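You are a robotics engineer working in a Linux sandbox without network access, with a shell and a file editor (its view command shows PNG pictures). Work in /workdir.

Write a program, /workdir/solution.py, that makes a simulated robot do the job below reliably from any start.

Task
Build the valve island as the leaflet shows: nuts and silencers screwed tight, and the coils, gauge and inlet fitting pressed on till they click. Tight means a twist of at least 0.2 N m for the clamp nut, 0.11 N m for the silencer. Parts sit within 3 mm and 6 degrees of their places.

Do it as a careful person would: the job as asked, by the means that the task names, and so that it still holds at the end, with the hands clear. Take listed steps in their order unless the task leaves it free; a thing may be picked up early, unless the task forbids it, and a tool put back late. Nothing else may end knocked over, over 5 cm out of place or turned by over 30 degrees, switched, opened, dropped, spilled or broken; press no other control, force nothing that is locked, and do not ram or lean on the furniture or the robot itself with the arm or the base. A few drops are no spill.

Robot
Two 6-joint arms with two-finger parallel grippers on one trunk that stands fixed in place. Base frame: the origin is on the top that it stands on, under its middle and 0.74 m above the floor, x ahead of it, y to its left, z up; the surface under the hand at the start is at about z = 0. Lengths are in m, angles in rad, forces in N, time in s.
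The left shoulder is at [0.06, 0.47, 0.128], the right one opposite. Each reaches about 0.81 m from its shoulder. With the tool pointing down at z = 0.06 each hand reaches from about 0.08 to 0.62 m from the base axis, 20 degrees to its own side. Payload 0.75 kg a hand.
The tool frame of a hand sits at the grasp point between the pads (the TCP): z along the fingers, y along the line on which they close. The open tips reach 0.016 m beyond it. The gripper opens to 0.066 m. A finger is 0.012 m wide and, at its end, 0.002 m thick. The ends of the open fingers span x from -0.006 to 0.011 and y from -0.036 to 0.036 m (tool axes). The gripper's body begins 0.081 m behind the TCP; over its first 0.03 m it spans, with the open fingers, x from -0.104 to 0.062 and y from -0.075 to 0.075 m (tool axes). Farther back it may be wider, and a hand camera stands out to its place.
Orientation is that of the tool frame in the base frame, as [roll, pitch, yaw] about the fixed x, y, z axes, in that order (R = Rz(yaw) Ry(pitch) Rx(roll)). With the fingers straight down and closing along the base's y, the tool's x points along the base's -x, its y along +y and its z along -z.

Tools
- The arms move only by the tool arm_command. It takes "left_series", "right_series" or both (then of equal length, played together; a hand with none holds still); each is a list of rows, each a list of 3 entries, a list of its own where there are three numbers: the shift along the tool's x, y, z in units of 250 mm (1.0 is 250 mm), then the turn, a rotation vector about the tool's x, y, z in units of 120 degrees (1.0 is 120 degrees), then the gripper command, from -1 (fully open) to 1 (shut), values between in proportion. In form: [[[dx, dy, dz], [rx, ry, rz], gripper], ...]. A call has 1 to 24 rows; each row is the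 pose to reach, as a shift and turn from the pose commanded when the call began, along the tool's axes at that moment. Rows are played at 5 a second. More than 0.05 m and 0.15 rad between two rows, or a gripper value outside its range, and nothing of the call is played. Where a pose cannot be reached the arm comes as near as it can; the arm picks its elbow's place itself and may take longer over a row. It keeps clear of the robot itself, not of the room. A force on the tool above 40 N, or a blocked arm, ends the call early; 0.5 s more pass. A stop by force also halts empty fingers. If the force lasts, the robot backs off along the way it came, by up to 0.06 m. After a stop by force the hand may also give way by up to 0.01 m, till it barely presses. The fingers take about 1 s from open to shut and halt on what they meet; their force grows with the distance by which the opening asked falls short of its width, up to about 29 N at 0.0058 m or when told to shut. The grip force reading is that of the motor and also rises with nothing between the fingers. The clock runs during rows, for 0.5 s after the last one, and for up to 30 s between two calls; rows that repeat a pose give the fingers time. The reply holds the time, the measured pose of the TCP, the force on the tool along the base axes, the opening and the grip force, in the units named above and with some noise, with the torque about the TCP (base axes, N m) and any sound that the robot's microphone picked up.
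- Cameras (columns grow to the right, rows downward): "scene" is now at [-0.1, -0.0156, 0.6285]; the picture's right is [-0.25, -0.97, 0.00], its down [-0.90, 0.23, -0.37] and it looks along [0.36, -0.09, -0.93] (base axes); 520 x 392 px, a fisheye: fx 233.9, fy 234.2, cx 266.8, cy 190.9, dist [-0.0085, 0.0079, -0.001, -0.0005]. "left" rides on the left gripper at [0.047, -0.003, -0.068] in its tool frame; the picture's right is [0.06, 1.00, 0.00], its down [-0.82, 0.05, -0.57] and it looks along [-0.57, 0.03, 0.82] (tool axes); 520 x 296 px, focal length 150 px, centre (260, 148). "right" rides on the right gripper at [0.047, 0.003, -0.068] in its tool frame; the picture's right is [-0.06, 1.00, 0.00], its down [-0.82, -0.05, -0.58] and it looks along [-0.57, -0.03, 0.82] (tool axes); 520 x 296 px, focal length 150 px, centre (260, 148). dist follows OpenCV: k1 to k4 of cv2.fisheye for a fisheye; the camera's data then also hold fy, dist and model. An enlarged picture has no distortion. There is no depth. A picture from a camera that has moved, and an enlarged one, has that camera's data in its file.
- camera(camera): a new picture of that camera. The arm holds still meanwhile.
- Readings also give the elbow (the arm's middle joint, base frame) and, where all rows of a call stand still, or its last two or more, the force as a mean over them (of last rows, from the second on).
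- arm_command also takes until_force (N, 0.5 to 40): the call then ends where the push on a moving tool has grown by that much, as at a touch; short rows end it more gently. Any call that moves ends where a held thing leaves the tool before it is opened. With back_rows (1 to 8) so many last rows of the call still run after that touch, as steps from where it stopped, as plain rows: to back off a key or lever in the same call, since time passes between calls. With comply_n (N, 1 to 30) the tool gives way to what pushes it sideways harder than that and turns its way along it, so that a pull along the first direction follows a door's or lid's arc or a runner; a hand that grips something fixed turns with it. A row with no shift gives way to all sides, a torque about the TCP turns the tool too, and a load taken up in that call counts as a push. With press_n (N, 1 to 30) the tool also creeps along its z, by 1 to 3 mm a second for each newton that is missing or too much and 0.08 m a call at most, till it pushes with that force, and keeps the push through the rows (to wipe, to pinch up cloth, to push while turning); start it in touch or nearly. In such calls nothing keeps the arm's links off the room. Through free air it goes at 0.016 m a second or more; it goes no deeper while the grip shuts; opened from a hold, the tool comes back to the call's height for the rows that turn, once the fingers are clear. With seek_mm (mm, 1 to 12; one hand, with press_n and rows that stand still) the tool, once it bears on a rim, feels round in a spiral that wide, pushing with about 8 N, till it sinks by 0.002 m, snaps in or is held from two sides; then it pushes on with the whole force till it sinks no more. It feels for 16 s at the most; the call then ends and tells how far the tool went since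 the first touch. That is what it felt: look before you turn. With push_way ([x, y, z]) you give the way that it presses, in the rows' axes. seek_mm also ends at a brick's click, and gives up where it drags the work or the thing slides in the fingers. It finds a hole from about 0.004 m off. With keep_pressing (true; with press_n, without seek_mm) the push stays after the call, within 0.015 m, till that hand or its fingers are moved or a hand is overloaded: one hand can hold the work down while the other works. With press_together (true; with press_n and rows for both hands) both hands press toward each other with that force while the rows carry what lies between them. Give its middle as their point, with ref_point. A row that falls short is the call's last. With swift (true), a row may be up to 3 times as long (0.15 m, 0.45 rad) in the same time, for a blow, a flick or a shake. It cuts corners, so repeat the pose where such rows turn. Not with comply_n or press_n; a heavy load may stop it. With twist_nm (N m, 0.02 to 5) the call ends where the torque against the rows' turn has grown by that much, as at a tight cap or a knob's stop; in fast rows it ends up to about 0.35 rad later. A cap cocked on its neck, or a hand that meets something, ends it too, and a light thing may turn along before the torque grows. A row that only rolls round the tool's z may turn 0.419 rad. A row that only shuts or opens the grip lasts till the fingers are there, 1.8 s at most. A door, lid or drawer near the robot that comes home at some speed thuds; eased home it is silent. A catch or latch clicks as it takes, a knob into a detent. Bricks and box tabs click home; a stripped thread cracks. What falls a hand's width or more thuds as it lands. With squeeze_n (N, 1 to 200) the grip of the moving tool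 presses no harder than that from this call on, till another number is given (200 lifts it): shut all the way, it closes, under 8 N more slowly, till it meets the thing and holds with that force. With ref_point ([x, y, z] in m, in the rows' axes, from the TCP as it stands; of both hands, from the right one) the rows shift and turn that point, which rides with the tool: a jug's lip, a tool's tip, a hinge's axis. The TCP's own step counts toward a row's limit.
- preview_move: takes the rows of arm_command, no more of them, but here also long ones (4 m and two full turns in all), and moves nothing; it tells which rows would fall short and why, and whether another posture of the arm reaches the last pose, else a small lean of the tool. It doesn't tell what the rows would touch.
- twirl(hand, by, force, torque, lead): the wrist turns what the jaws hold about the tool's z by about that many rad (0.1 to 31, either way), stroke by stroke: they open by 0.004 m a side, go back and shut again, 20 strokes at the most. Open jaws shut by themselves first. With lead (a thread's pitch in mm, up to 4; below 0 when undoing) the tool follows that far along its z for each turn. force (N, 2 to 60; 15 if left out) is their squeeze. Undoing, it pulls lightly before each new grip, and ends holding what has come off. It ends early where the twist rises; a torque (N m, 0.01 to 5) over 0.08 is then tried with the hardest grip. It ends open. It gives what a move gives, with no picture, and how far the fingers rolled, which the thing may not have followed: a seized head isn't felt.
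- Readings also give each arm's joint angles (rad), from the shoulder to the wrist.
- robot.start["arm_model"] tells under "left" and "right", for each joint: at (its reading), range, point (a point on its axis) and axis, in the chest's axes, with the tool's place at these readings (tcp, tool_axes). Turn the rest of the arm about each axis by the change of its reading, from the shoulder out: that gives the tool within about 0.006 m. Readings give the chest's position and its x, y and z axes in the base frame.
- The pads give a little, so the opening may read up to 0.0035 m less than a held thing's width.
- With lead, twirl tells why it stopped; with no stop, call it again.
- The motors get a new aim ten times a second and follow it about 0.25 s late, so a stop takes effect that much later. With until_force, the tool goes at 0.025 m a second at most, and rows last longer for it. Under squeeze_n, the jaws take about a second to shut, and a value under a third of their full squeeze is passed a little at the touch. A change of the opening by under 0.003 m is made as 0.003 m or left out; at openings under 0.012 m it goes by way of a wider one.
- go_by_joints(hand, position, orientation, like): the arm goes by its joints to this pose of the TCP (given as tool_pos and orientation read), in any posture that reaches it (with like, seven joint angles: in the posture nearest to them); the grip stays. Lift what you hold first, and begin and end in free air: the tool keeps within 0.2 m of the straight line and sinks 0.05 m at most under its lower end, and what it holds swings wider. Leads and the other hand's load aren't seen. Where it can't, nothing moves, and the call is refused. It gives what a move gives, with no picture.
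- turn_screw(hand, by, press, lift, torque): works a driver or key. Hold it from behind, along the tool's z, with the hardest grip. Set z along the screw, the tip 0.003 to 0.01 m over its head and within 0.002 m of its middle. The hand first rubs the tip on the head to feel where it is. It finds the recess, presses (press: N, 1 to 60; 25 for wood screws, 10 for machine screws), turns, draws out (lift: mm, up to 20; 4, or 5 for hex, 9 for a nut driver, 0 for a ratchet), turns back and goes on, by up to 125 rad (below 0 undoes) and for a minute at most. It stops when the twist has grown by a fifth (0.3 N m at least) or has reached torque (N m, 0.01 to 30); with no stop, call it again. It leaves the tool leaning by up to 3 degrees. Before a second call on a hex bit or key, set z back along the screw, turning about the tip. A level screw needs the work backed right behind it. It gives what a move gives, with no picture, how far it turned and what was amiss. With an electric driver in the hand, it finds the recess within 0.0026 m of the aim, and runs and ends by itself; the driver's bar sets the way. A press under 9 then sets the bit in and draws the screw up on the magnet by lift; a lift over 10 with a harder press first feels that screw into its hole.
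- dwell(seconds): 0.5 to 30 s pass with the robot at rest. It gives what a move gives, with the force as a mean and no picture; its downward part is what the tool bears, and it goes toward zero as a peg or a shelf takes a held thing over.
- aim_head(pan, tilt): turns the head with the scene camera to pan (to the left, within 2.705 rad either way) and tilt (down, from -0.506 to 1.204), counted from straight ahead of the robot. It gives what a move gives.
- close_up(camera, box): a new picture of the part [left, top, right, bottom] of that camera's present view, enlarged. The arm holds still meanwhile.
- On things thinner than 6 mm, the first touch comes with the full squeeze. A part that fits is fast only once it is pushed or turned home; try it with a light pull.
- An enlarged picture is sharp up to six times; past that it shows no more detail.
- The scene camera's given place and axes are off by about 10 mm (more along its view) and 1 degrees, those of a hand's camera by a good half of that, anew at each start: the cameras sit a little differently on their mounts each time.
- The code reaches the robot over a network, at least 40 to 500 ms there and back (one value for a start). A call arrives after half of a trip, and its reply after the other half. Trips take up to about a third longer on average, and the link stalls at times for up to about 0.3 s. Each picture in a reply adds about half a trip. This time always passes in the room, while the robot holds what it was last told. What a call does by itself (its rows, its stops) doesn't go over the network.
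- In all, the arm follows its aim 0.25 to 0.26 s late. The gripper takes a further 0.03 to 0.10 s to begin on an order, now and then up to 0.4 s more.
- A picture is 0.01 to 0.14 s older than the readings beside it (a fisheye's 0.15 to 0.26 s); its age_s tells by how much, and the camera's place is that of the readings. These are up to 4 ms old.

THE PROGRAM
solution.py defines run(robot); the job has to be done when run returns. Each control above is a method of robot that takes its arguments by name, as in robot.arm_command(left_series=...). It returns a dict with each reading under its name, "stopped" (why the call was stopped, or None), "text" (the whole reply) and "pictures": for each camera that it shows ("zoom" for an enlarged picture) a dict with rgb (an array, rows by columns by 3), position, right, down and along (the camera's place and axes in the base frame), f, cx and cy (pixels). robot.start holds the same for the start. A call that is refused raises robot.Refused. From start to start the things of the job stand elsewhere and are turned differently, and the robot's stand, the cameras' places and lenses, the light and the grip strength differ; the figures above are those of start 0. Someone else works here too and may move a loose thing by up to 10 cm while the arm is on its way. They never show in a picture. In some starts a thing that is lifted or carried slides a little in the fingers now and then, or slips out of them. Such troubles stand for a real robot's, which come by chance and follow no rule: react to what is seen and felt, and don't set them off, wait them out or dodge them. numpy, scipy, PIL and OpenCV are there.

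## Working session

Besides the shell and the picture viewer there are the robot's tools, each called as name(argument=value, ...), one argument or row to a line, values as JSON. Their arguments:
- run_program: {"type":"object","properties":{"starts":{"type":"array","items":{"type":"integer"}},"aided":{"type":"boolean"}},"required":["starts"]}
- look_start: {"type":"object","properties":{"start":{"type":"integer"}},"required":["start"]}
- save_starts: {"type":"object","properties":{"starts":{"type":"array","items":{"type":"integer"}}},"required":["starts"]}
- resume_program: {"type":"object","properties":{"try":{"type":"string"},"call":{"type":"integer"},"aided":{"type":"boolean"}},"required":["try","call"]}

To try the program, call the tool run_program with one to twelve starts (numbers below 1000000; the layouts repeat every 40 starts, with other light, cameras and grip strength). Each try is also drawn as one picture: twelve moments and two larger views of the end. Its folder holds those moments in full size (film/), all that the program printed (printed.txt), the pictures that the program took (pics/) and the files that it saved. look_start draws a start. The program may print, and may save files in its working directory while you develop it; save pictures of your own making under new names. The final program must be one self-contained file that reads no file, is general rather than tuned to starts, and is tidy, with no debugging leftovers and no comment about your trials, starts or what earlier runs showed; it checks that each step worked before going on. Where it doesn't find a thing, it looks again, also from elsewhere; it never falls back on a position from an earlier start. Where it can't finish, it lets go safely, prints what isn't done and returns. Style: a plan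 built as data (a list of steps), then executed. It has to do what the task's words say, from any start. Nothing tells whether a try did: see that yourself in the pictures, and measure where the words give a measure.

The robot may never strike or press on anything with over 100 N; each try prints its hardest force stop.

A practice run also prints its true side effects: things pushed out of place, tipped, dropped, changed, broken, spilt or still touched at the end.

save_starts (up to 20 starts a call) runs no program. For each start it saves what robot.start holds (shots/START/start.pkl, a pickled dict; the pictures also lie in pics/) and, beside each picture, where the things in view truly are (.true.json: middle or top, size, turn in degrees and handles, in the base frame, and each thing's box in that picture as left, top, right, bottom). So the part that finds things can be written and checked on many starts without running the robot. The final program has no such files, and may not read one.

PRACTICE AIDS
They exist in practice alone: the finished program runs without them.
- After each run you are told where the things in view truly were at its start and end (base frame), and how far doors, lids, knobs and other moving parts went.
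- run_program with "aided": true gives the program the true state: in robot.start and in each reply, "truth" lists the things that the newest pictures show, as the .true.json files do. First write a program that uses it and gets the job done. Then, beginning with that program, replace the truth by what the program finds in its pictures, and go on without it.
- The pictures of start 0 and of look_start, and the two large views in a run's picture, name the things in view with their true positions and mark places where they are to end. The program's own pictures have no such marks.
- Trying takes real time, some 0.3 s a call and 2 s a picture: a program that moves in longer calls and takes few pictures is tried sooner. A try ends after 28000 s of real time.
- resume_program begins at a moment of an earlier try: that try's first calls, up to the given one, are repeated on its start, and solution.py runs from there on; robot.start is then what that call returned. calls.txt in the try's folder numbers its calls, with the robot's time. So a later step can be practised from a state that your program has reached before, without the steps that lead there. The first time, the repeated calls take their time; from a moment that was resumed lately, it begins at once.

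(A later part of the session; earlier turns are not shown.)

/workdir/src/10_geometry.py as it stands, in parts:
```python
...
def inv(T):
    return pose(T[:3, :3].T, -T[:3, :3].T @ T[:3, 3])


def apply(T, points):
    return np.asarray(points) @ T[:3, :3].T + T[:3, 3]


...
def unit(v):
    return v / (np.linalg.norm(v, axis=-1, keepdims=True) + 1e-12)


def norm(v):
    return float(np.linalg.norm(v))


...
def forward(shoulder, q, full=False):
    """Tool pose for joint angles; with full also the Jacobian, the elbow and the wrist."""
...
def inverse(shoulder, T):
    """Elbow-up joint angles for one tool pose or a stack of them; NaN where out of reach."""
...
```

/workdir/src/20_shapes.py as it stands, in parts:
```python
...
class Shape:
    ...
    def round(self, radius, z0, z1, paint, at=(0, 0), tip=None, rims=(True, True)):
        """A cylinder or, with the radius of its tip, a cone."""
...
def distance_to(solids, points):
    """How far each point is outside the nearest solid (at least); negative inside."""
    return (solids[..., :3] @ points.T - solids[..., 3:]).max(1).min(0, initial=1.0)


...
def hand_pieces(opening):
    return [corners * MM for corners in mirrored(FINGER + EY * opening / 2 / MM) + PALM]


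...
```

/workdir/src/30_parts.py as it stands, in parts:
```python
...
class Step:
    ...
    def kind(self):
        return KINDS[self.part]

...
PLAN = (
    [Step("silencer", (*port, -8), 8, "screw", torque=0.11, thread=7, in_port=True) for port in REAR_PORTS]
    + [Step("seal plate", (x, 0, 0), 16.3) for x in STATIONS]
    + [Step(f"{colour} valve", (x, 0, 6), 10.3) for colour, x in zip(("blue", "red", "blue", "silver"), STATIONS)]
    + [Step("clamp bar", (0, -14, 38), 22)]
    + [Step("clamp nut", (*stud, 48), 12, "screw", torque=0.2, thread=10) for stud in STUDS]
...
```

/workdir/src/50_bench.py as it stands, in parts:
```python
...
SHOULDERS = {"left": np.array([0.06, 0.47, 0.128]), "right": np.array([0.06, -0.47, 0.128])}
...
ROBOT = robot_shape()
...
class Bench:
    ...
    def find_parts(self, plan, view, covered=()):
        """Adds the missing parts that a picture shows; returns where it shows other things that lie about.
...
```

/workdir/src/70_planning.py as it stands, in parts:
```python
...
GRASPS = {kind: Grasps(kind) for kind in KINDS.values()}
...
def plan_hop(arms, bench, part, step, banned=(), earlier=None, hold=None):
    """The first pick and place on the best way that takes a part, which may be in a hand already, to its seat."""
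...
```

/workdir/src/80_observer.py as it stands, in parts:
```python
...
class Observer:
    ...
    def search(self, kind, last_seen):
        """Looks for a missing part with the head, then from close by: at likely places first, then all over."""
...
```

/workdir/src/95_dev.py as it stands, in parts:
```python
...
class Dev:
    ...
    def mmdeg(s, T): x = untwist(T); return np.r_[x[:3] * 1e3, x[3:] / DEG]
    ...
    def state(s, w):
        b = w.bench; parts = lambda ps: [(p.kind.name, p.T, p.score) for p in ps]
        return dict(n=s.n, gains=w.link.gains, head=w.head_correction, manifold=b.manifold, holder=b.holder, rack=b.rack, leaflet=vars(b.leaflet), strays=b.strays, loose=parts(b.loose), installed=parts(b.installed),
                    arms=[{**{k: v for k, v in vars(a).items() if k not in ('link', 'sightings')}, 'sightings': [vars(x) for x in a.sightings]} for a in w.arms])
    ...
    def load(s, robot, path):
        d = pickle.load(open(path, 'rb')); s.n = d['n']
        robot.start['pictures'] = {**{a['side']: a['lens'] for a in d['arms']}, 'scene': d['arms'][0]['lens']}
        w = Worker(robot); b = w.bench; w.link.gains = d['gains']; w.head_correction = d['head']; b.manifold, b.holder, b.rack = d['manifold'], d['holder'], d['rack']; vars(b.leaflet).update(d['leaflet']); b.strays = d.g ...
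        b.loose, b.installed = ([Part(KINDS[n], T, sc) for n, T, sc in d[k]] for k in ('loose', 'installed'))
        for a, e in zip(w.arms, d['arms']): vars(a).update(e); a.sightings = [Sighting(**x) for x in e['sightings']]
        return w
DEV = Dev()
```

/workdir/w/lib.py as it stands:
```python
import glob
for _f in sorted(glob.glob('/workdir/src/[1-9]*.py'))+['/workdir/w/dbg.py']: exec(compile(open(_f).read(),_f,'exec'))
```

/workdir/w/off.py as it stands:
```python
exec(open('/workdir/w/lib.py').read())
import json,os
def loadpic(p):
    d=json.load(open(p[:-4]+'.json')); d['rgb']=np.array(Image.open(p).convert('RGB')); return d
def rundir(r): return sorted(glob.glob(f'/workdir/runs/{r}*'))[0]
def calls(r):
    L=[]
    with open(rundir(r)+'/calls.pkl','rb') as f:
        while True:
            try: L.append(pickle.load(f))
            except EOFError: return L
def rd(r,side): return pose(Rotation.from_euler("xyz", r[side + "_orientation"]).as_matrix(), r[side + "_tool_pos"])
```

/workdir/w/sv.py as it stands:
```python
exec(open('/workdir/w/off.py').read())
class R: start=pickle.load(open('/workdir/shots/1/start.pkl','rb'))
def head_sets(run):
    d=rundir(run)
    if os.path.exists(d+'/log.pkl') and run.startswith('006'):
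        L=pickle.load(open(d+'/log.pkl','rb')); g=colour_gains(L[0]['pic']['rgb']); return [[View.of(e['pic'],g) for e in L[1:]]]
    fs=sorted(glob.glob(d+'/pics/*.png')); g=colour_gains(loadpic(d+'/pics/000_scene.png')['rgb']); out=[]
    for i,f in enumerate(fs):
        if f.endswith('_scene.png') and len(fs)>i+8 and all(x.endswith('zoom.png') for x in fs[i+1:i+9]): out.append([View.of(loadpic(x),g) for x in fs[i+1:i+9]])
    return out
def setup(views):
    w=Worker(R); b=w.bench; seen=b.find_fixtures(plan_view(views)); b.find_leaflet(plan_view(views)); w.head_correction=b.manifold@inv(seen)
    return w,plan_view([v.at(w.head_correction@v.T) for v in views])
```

View /workdir/w/c.png

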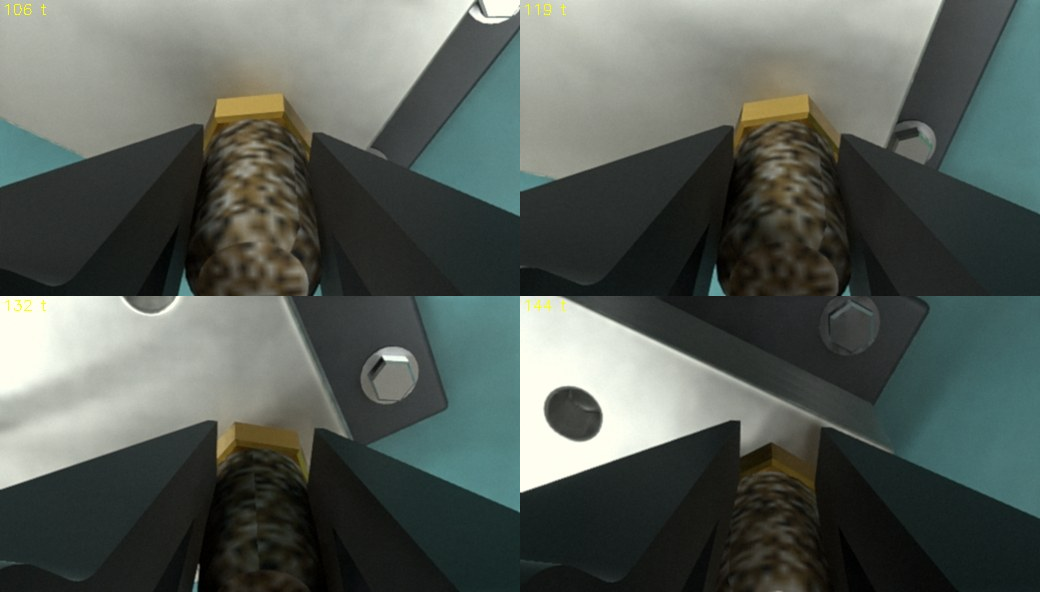

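```bash
cd /workdir/w; export OMP_NUM_THREADS=1 OPENBLAS_NUM_THREADS=1; cat > c1.py <<'E'
exec(open('/workdir/w/off.py').read())
import re
L=pickle.load(open('/workdir/runs/016_start1/prev.pkl','rb')); S=SHOULDERS['right']
def dense(c,n=9):
    h=ConvexHull(c); P=[c]
    for s in h.simplices:
        for a,b in itertools.combinations(s,2): P.append(np.linspace(c[a],c[b],n))
    return np.vstack(P)
rows=[]
for i,(T,g,t) in enumerate(L):
    if 'every row' in t: y=0
    elif "robot's body" in t and ('row 3' in t or '3 (' in t): y=1
    else: continue
    q=inverse(S,T); _,_,el,wr=forward(S,q,True); P=[apply(T,dense(c)) for c in hand_pieces(g)]
    d=[]
    for p in P:
        ax=np.hypot(*(p-S)[:,:2].T)
        base=np.maximum(ax-.066,p[:,2]-.165).min(); foot=np.maximum(ax-.106,p[:,2]-.02).min()
        u=unit(el-S); s=np.clip((p-S)@u,0,norm(el-S)); up=np.linalg.norm(p-S-s[:,None]*u,axis=1).min()
        tr=distance_to(ROBOT.solid[[0,1,-1]],p).min()
        d.append((base,foot,up,tr))
    d=np.array(d); m=re.search(r'short by ([\d.]+)',t)
    rows.append((i<300,y,d,q,T,t[24:38]+(m.group(1) if m else '')))
for near,key in((True,lambda r:r[2][:,:2].min()),(False,lambda r:r[2][:,3].min())):
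    R=sorted([r for r in rows if r[0]==near],key=key); print(len(R))
    last=max(k for k,r in enumerate(R) if r[1]); first=min(k for k,r in enumerate(R) if not r[1])
    for k,r in enumerate(R):
        if first-3<=k<=last and (r[1] or k<first+22): print(k,r[1],r[2].min(0)*1e3,r[2].argmin(0),r[3][1:5],r[4][:3,3],r[5] if r[1] else '')
E
python3 c1.py
```

```text
260
14 1 [-21.91   4.63  44.07 394.87] [5 1 5 5] [-0.56  2.86  0.33  0.76] [ 0.19 -0.53  0.02] ort: row 2, 3 0.01
15 1 [-21.08 -13.13  61.99 402.47] [4 0 4 4] [-0.27  2.94  0.83  1.01] [ 0.2  -0.46  0.02] ort: row 2, 3 0.015
16 1 [-20.91  41.99  45.6  200.16] [5 0 5 2] [-0.46  2.8   0.13  0.56] [-0.01 -0.3   0.02] ort: row 3 (ro0.025
17 0 [-18.26  89.39  44.48 375.53] [1 1 1 3] [-1.15  2.69 -0.5   1.56] [ 0.12 -0.57  0.14] 
18 1 [-17.87  47.56  48.15 253.87] [2 1 2 3] [-0.38  2.7  -0.52  1.42] [ 0.18 -0.46  0.08] ort: row 3 (ro0.014
19 1 [ -7.69 -16.06  63.97 371.74] [2 1 2 5] [-0.24  2.73  0.42  1.05] [ 0.18 -0.44  0.02] ort: row 2, 3 0.011
20 1 [-15.48   7.2   53.62 396.09] [2 1 3 2] [-0.39  3.02  1.13  0.85] [ 0.23 -0.47  0.02] ort: row 3 (ro0.05
21 0 [-13.84  44.51  47.8  395.28] [5 0 5 2] [-0.85  2.75  0.19  1.06] [ 0.2  -0.5   0.08] 
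22 1 [-13.82  -9.61  58.32 209.11] [2 0 2 5] [-0.67  2.91  0.3   0.78] [ 0.01 -0.35  0.02] ort: row 2, 3 0.047
23 1 [-13.21 -12.29  52.94 402.44] [2 1 2 5] [-0.51  2.81  0.    0.84] [ 0.18 -0.51  0.02] ort: row 2, 3 0.016
24 1 [-12.69   2.22  59.32 331.4 ] [2 0 2 4] [-0.58  2.87  0.18  0.63] [ 0.2  -0.4   0.02] ort: row 3 (ro0.048
25 1 [-12.34  41.99  53.36 222.44] [2 0 2 2] [-0.53  2.67 -0.39  1.35] [ 0.06 -0.35  0.08] ort: row 3 (ro0.03
26 1 [ -9.39 -11.4   58.22 302.94] [2 0 2 4] [-0.35  2.73 -0.    1.01] [ 0.15 -0.4   0.02] ort: row 2, 3 0.033
27 1 [-10.36  44.4   59.83 284.59] [4 0 4 2] [-0.74  2.69  0.    1.2 ] [ 0.15 -0.39  0.08] ort: row 3 (ro0.021
28 1 [ -8.18  -9.59  59.27 233.12] [4 0 4 5] [-0.58  2.84  0.    0.87] [ 0.08 -0.35  0.02] ort: row 2, 3 0.029
29 1 [ -9.37   4.97  56.77 379.76] [2 1 2 5] [-0.47  2.79  0.    0.83] [ 0.2  -0.48  0.02] ort: row 3 (ro0.05
30 0 [ -9.24  89.39  53.13 328.94] [1 1 2 5] [-1.13  2.68  0.43  1.32] [ 0.19 -0.45  0.14] 
31 1 [ -9.22   4.93  62.38 464.17] [2 1 2 2] [-0.37  2.84 -0.66  0.88] [ 0.09 -0.62  0.02] ort: row 3 (ro0.042
32 1 [ -8.75  38.02  23.66 416.78] [5 0 5 3] [-0.78  2.79 -0.54  1.22] [ 0.11 -0.6   0.08] ort: row 3 (ro0.032
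33 1 [ -7.99  17.19  60.31 221.57] [3 0 3 2] [-0.6   2.97 -0.74  0.52] [ 0.1  -0.3   0.02] ort: row 3 (ro0.042
34 1 [ -7.65   6.61  58.49 293.9 ] [2 0 2 4] [-0.48  2.79  0.    0.83] [ 0.16 -0.38  0.02] ort: row 2, 3 0.011
35 1 [ -7.64  -6.95  59.93 192.19] [2 1 2 5] [-0.33  2.71  0.09  1.  ] [ 0.1  -0.36  0.02] ort: row 2, 3 0.028
36 1 [ -0.41  -7.4   66.87 198.46] [4 1 4 5] [-0.57  2.84  0.    0.87] [ 0.08 -0.35  0.02] ort: row 2, 3 0.024
37 1 [ -4.39  -7.4   61.74 471.18] [2 0 2 2] [-0.56  2.84  0.    0.87] [ 0.07 -0.59  0.02] ort: row 2, 3 0.033
38 1 [  1.29  -6.95  68.65 466.73] [2 1 2 5] [-0.31  2.69 -0.1   0.99] [ 0.12 -0.58  0.02] ort: row 2, 3 0.031
40 1 [ 11.72  -6.5   77.78 478.32] [2 1 2 2] [-0.22  2.71  0.33  1.09] [ 0.12 -0.57  0.02] ort: row 2, 3 0.032
42 1 [ -4.66   5.27  62.92 315.58] [3 2 3 3] [-0.3   2.96 -1.48  0.65] [ 0.27 -0.46  0.02] ort: row 3 (ro0.051
43 1 [ -2.72  27.83  63.29 430.07] [3 1 3 3] [-0.6   2.97  0.57  0.37] [ 0.22 -0.55  0.02] ort: row 3 (ro0.03
44 1 [ 18.2   -2.57  90.02 501.72] [2 0 2 2] [0.01 2.62 0.53 1.17] [ 0.11 -0.61  0.02] ort: row 3 (ro0.03
46 1 [  6.07  -2.37  75.85 452.31] [4 0 4 4] [-0.33  2.71  0.02  1.01] [ 0.15 -0.54  0.02] ort: row 2, 3 0.019
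47 1 [ -1.27   9.    64.86 469.03] [2 0 2 2] [-0.46  2.78  0.    0.82] [ 0.11 -0.6   0.02] ort: row 3 (ro0.035
48 1 [ -0.2   10.36  66.09 213.66] [2 1 2 3] [-0.29  2.77 -0.56  0.96] [ 0.14 -0.35  0.02] ort: row 3 (ro0.05
50 1 [  1.    24.27  72.9  233.88] [2 0 2 4] [-0.45  2.89  0.78  0.72] [ 0.09 -0.3   0.02] ort: row 3 (ro0.03
52 1 [  5.87   2.28  81.24 440.41] [2 5 3 3] [-0.26  2.93 -1.2   0.82] [ 0.08 -0.66  0.02] ort: row 2, 3 0.021
53 1 [  2.91  10.07  80.92 192.17] [2 1 2 2] [-0.15  2.83  0.94  0.95] [ 0.01 -0.3   0.02] ort: row 3 (ro0.048
58 1 [  6.13  14.75  73.37 429.12] [2 0 2 2] [-0.48  2.82  0.34  0.71] [ 0.21 -0.53  0.02] ort: row 3 (ro0.036
62 1 [ 11.54  30.75  77.22 266.42] [3 4 3 2] [-0.46  2.89  0.78  0.37] [ 0.19 -0.31  0.02] ort: row 3 (ro0.019
63 1 [ 20.44  13.78  92.06 436.58] [3 0 3 4] [-0.4   2.86  0.81  0.68] [ 0.24 -0.5   0.02] ort: row 3 (ro0.037
69 1 [ 17.87  20.05  98.15 220.72] [2 1 2 0] [-0.17  2.85  1.15  0.84] [ 0.1  -0.27  0.02] ort: row 3 (ro0.022
81 1 [ 31.53  24.4  101.56 244.59] [2 1 2 5] [-0.22  2.71 -0.7   0.83] [ 0.23 -0.39  0.02] ort: row 3 (ro0.008
85 1 [ 36.64  25.52 109.93 365.57] [2 1 2 3] [-0.06  2.71 -0.95  0.96] [ 0.25 -0.55  0.02] ort: row 3 (ro0.022
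90 1 [ 33.31  26.31 103.95 151.26] [4 0 4 5] [-0.06  2.71  0.77  1.05] [-0.01 -0.31  0.02] ort: row 3 (ro0.019
98 1 [ 29.57  37.56  99.05 472.82] [2 0 2 2] [-0.4   2.77  0.08  0.53] [ 0.2  -0.61  0.02] ort: row 3 (ro0.013
114 1 [ 39.23  37.44 114.97 249.59] [2 1 2 0] [-0.06  2.72  1.    0.93] [ 0.15 -0.28  0.02] ort: row 3 (ro0.008
88
15 1 [269.55 229.55 243.6   -4.69] [2 2 3 1] [ 0.5   1.78 -0.79  1.21] [ 0.1  -0.06  0.02] ort: row 3 (ro0.037
16 1 [303.39 263.39 251.48  -4.22] [2 2 3 5] [ 0.37  1.38 -0.14  1.6 ] [ 0.05 -0.05  0.14] ort: row 3 (ro0.042
17 1 [230.19 190.19 246.6   -4.19] [4 4 3 5] [0.15 1.92 0.27 1.15] [-0.   -0.12  0.08] ort: row 3 (ro0.036
18 0 [260.33 220.33 245.54   1.35] [2 2 3 2] [0.38 1.8  0.14 1.18] [ 0.01 -0.1   0.02] 
19 1 [297.49 257.49 255.96   2.92] [3 3 3 4] [0.41 1.83 0.1  0.41] [0.07 0.04 0.02] ort: row 3 (ro0.023
```

```bash
cd /workdir/w; export OMP_NUM_THREADS=1 OPENBLAS_NUM_THREADS=1; cat >> c1.py <<'E'
print('---')
Z=np.arange(0,.3,.015); env=[]
for i,(T,g,t) in enumerate(L[:300]):
    if 'every row' in t: y=0
    elif "robot's body" in t and ('row 3' in t or '3 (' in t): y=1
    else: continue
    p=np.vstack([apply(T,dense(c,15)) for c in hand_pieces(g)]); r=np.hypot(*(p-S)[:,:2].T)
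    env.append((y,[r[(p[:,2]>=z)&(p[:,2]<z+.015)].min(initial=1) for z in Z],inverse(S,T),T))
F=np.array([e[1] for e in env if not e[0]]); B=np.array([e[1] for e in env if e[0]])
for k,z in enumerate(Z): print(round(z,3),np.sort(F[:,k])[:6]*1e3)
lim=F.min(0); print((B<lim).any(1).sum(),len(B))
for e in env:
    if e[0] and not (np.array(e[1])<lim).any(): print((np.array(e[1])-lim).min()*1e3,Z[(np.array(e[1])-lim).argmin()],e[2],e[3][:3,3])
print(np.sort([e[2][2] for e in env if not e[0]])[-20:]); print(np.sort([e[2][2] for e in env if e[0]])[:20])
E
python3 c1.py | sed -n '/---/,$p'
```

```text
---
0.0 [107.33 121.95 124.96 129.67 131.34 133.39]
0.015 [109.25 115.83 122.7  126.38 127.62 128.79]
0.03 [109.73 115.03 120.5  121.5  121.91 127.37]
0.045 [103.66 107.24 109.08 115.12 116.26 117.22]
0.06 [ 97.62  98.44 103.79 110.03 110.1  110.22]
0.075 [ 81.03  97.62 103.22 103.46 105.72 107.39]
0.09 [78.55 82.8  89.29 93.65 95.67 96.55]
0.105 [75.69 77.23 78.04 78.63 82.8  88.78]
0.12 [56.8  70.14 73.74 74.28 79.65 82.8 ]
0.135 [42.52 64.29 65.06 66.38 67.59 75.77]
0.15 [33.1  41.88 52.49 52.62 60.61 61.49]
0.165 [22.88 27.52 28.54 39.6  41.56 42.35]
0.18 [19.89 22.97 24.03 31.81 41.86 41.89]
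0.195 [22.72 25.22 27.92 40.17 41.84 42.38]
0.21 [23.16 36.17 41.55 42.75 42.96 44.24]
0.225 [17.61 34.9  35.51 36.17 38.01 40.87]
0.24 [15.57 16.27 24.9  26.64 28.26 33.34]
0.255 [12.4  15.74 16.27 16.37 18.97 29.61]
0.27 [ 4.05  6.77 12.98 16.27 20.93 23.87]
0.285 [ 3.06 11.25 11.5  15.94 16.27 21.4 ]
48 55
5.302330413561235 0.06 [ 0.33 -0.06  2.71 -0.95  0.96 -0.59] [ 0.25 -0.55  0.02]
7.4326173319549245 0.06 [ 0.61 -0.46  2.89  0.78  0.37 -1.25] [ 0.19 -0.31  0.02]
5.633055058995945 0.045 [ 0.46 -0.06  2.72  1.    0.93 -2.52] [ 0.15 -0.28  0.02]
1.6875665838686216 0.06 [ 1.19 -0.06  2.71  0.77  1.05 -1.07] [-0.01 -0.31  0.02]
9.497037249523332 0.06 [ 0.73 -0.74  2.69  0.    1.2   0.15] [ 0.15 -0.39  0.08]
15.951419803641759 0.045 [ 0.95 -0.22  2.71 -0.7   0.83 -0.96] [ 0.23 -0.39  0.02]
17.014671371955572 0.09 [-0.8  -0.4   2.77  0.08  0.53  1.35] [ 0.2  -0.61  0.02]
[2.69 2.7  2.7  2.7  2.7  2.71 2.71 2.72 2.73 2.73 2.73 2.75 2.76 2.77 2.78 2.8  2.8  2.82 2.83 2.86]
[2.62 2.67 2.69 2.69 2.7  2.71 2.71 2.71 2.71 2.71 2.71 2.72 2.73 2.73 2.77 2.77 2.78 2.79 2.79 2.79]
```

```bash
cd /workdir/runs; for d in 006*; do echo $d; ls -l --time-style=full-iso $d $d/pics | awk '{print $7,$9}' | sort | sed -n '1,3p;$p' | tr '\n' ' '; echo; ls -l --time-style=full-iso $d | awk '{print $7,$9}' | tr '\n' ' '; echo; done; nproc; grep saved 015_start1/log.txt
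```

```text
006_start15
      16:20:43.294212222 film 
  00:00:00.000000000 calls.txt 16:20:43.294212222 film 00:00:00.000000000 film.png 16:20:37.070212502 log.pkl 16:20:37.054004738 pics 16:20:37.062212502 printed.txt 16:20:24.794373084 solution.py 
006_start29
      16:20:34.982212596 film 
  00:00:00.000000000 calls.txt 16:20:34.982212596 film 00:00:00.000000000 film.png 16:20:29.562212839 log.pkl 16:20:29.545166863 pics 16:20:29.554212839 printed.txt 16:20:18.964793361 solution.py 
006_start34
      16:20:32.990212685 film 
  00:00:00.000000000 calls.txt 16:20:32.990212685 film 00:00:00.000000000 film.png 16:20:27.386212937 log.pkl 16:20:27.368655200 pics 16:20:27.378212937 printed.txt 16:20:16.114679135 solution.py 
006_start7
      16:20:35.194212586 film 
  00:00:00.000000000 calls.txt 16:20:35.194212586 film 00:00:00.000000000 film.png 16:20:29.802469206 log.pkl 16:20:29.790069729 pics 16:20:29.798212828 printed.txt 16:20:17.534311595 solution.py 
2
[38 97s] saved real 106 cpu 43
[114 257s] saved real 202 cpu 51
```

```bash
cd /workdir/w; export OMP_NUM_THREADS=1 OPENBLAS_NUM_THREADS=1; cat > c2.py <<'E'
exec(open('/workdir/w/off.py').read())
L=pickle.load(open('/workdir/runs/016_start1/prev.pkl','rb')); S=SHOULDERS['right']
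n=0
for T,g,t in L:
    if 'at its end' in t and n<14: n+=1; print(inverse(S,T),t[29:150])
E
python3 c2.py
```

```text
[ 0.86 -0.7   2.54 -0.34  0.9  -2.4 ] row 2, 3 (row 2: joint 6 at its end (1 is at the shoulder); short by 0.007 m and 0.454 rad; another posture of the arm re
[ 1.62 -0.28  2.67 -0.08  0.99 -1.79] row 2, 3 (row 2: joint 6 at its end (1 is at the shoulder); short by 0.038 m and 1.309 rad; no clear posture reaches the 
[ 1.81 -0.69  2.64 -0.59  1.67 -2.43] row 2, 3 (row 2: joint 6 at its end (1 is at the shoulder); short by 0.008 m and 0.576 rad; another posture of the arm re
[ 1.13 -0.13  2.47  0.65  1.31 -2.44] row 2, 3 (row 2: joint 6 at its end (1 is at the shoulder); short by 0.034 m and 1.012 rad; another posture of the arm re
[-1.19 -0.22  2.58  0.    0.78  2.74] row 2, 3 (row 2: joint 6 at its end (1 is at the shoulder); short by 0.017 m and 0.419 rad; another posture of the arm re
[-1.29 -0.    2.46 -0.19  1.16  2.9 ] row 2, 3 (row 2: joint 6 at its end (1 is at the shoulder); short by 0.019 m and 0.419 rad; another posture of the arm re
[ 1.99 -0.24  2.63 -0.19  0.52 -2.59] row 2, 3 (row 2: joint 6 at its end (1 is at the shoulder); short by 0.019 m and 0.349 rad; no clear posture reaches the 
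[ 1.64  0.04  2.41 -0.11  1.19 -1.71] row 2, 3 (row 2: joint 6 at its end (1 is at the shoulder); short by 0.046 m and 1.484 rad; another posture of the arm re
[-1.42 -0.49  2.55  0.    1.08  2.46] row 2, 3 (row 2: joint 6 at its end (1 is at the shoulder); short by 0.026 m and 0.646 rad; another posture of the arm re
[ 1.91 -0.75  2.49  0.    1.41 -2.5 ] row 2, 3 (row 2: joint 6 at its end (1 is at the shoulder); short by 0.021 m and 0.559 rad; another posture of the arm re
[ 0.88 -0.8   2.59 -0.4   1.01 -2.23] row 2, 3 (row 2: joint 6 at its end (1 is at the shoulder); short by 0.006 m and 0.576 rad; another posture of the arm re
[-0.6  -0.33  2.68  0.    0.79  2.79] row 2, 3 (row 2: joint 6 at its end (1 is at the shoulder); short by 0.01 m and 0.401 rad; another posture of the arm rea
[-0.05 -0.45  2.8   0.35  0.79  3.01] row 2, 3 (row 2: joint 6 at its end (1 is at the shoulder); short by 0.002 m and 0.087 rad; no clear posture reaches the 
[-0.99 -0.39  2.58  0.61  0.97  2.93] row 2, 3 (row 2: joint 6 at its end (1 is at the shoulder); short by 0.004 m and 0.122 rad; another posture of the arm re
```

```bash
cd /workdir/w; export OMP_NUM_THREADS=1 OPENBLAS_NUM_THREADS=1; cat > mkb.py <<'E'
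# caches surveyed benches: mkb.py RUN...
exec(open('/workdir/w/sv.py').read())
os.makedirs('benches',exist_ok=True)
for run in sys.argv[1:]:
    w,plan=setup(head_sets(run)[0]); w.bench.find_parts(plan,plan); name=rundir(run).split('start')[-1]
    pickle.dump(DEV.state(w),open(f'benches/{int(name)%40}.pkl','wb'))
E
python3 mkb.py 012 006_start15 006_start7 006_start29 006_start34 >/dev/null; cat > p4.py <<'E'
exec(open('/workdir/w/sv.py').read())
import cProfile,pstats
def ld(p):
    r=R(); r.start=dict(R.start); return DEV.load(r,p)
w=ld('benches/15.pkl'); b=w.bench; print({k.name:len(g.T) for k,g in GRASPS.items()})
p=min((p for p in b.loose if p.kind.name=='silencer'),key=lambda p:norm(p.middle-(.134,-.09,0))); print(mmdeg(inv(b.manifold)@p.T),(inv(b.manifold)@p.T)[:3,2])
def f():
    try: plan_hop(w.arms,b,p,PLAN[0])
    except Setback as e: print(e)
cProfile.run('f()','prof'); pstats.Stats('prof').sort_stats('cumtime').print_stats(12)
E
python3 p4.py | cut -c1-150
```

```text
{'blue valve': 576, 'red valve': 576, 'silver valve': 576, 'seal plate': 336, 'clamp bar': 384, 'clamp nut': 576, 'coil': 384, 'silencer': 2016, 'gaug
[-42.09  60.9  -23.67 -58.94  83.37 -83.38] [ 0.94 -0.33  0.  ]
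no hand can bring the silencer to its place
Thu Dec 24 18:24:18 2026    prof

         177819 function calls (177811 primitive calls) in 3.276 seconds

   Ordered by: cumulative time
   List reduced from 164 to 12 due to restriction <12>

   ncalls  tottime  percall  cumtime  percall filename:lineno(function)
        1    0.000    0.000    3.276    3.276 {built-in method builtins.exec}
        1    0.000    0.000    3.276    3.276 <string>:1(<module>)
        1    0.000    0.000    3.276    3.276 /workdir/w/p4.py:7(f)
        1    0.051    0.051    3.276    3.276 /workdir/src/70_planning.py:174(plan_hop)
      104    0.936    0.009    2.325    0.022 /workdir/src/70_planning.py:154(cheapest_way)
      826    1.084    0.001    1.084    0.001 {method 'argmin' of 'numpy.ndarray' objects}
     6353    0.393    0.000    0.393    0.000 {method 'reduce' of 'numpy.ufunc' objects}
      223    0.049    0.000    0.391    0.002 /workdir/src/70_planning.py:139(reach_costs)
     3536    0.005    0.000    0.368    0.000 {method 'min' of 'numpy.ndarray' objects}
      892    0.028    0.000    0.330    0.000 /workdir/src/60_arm.py:105(effort)
      290    0.003    0.000    0.289    0.001 /workdir/src/70_planning.py:110(crowding)
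```

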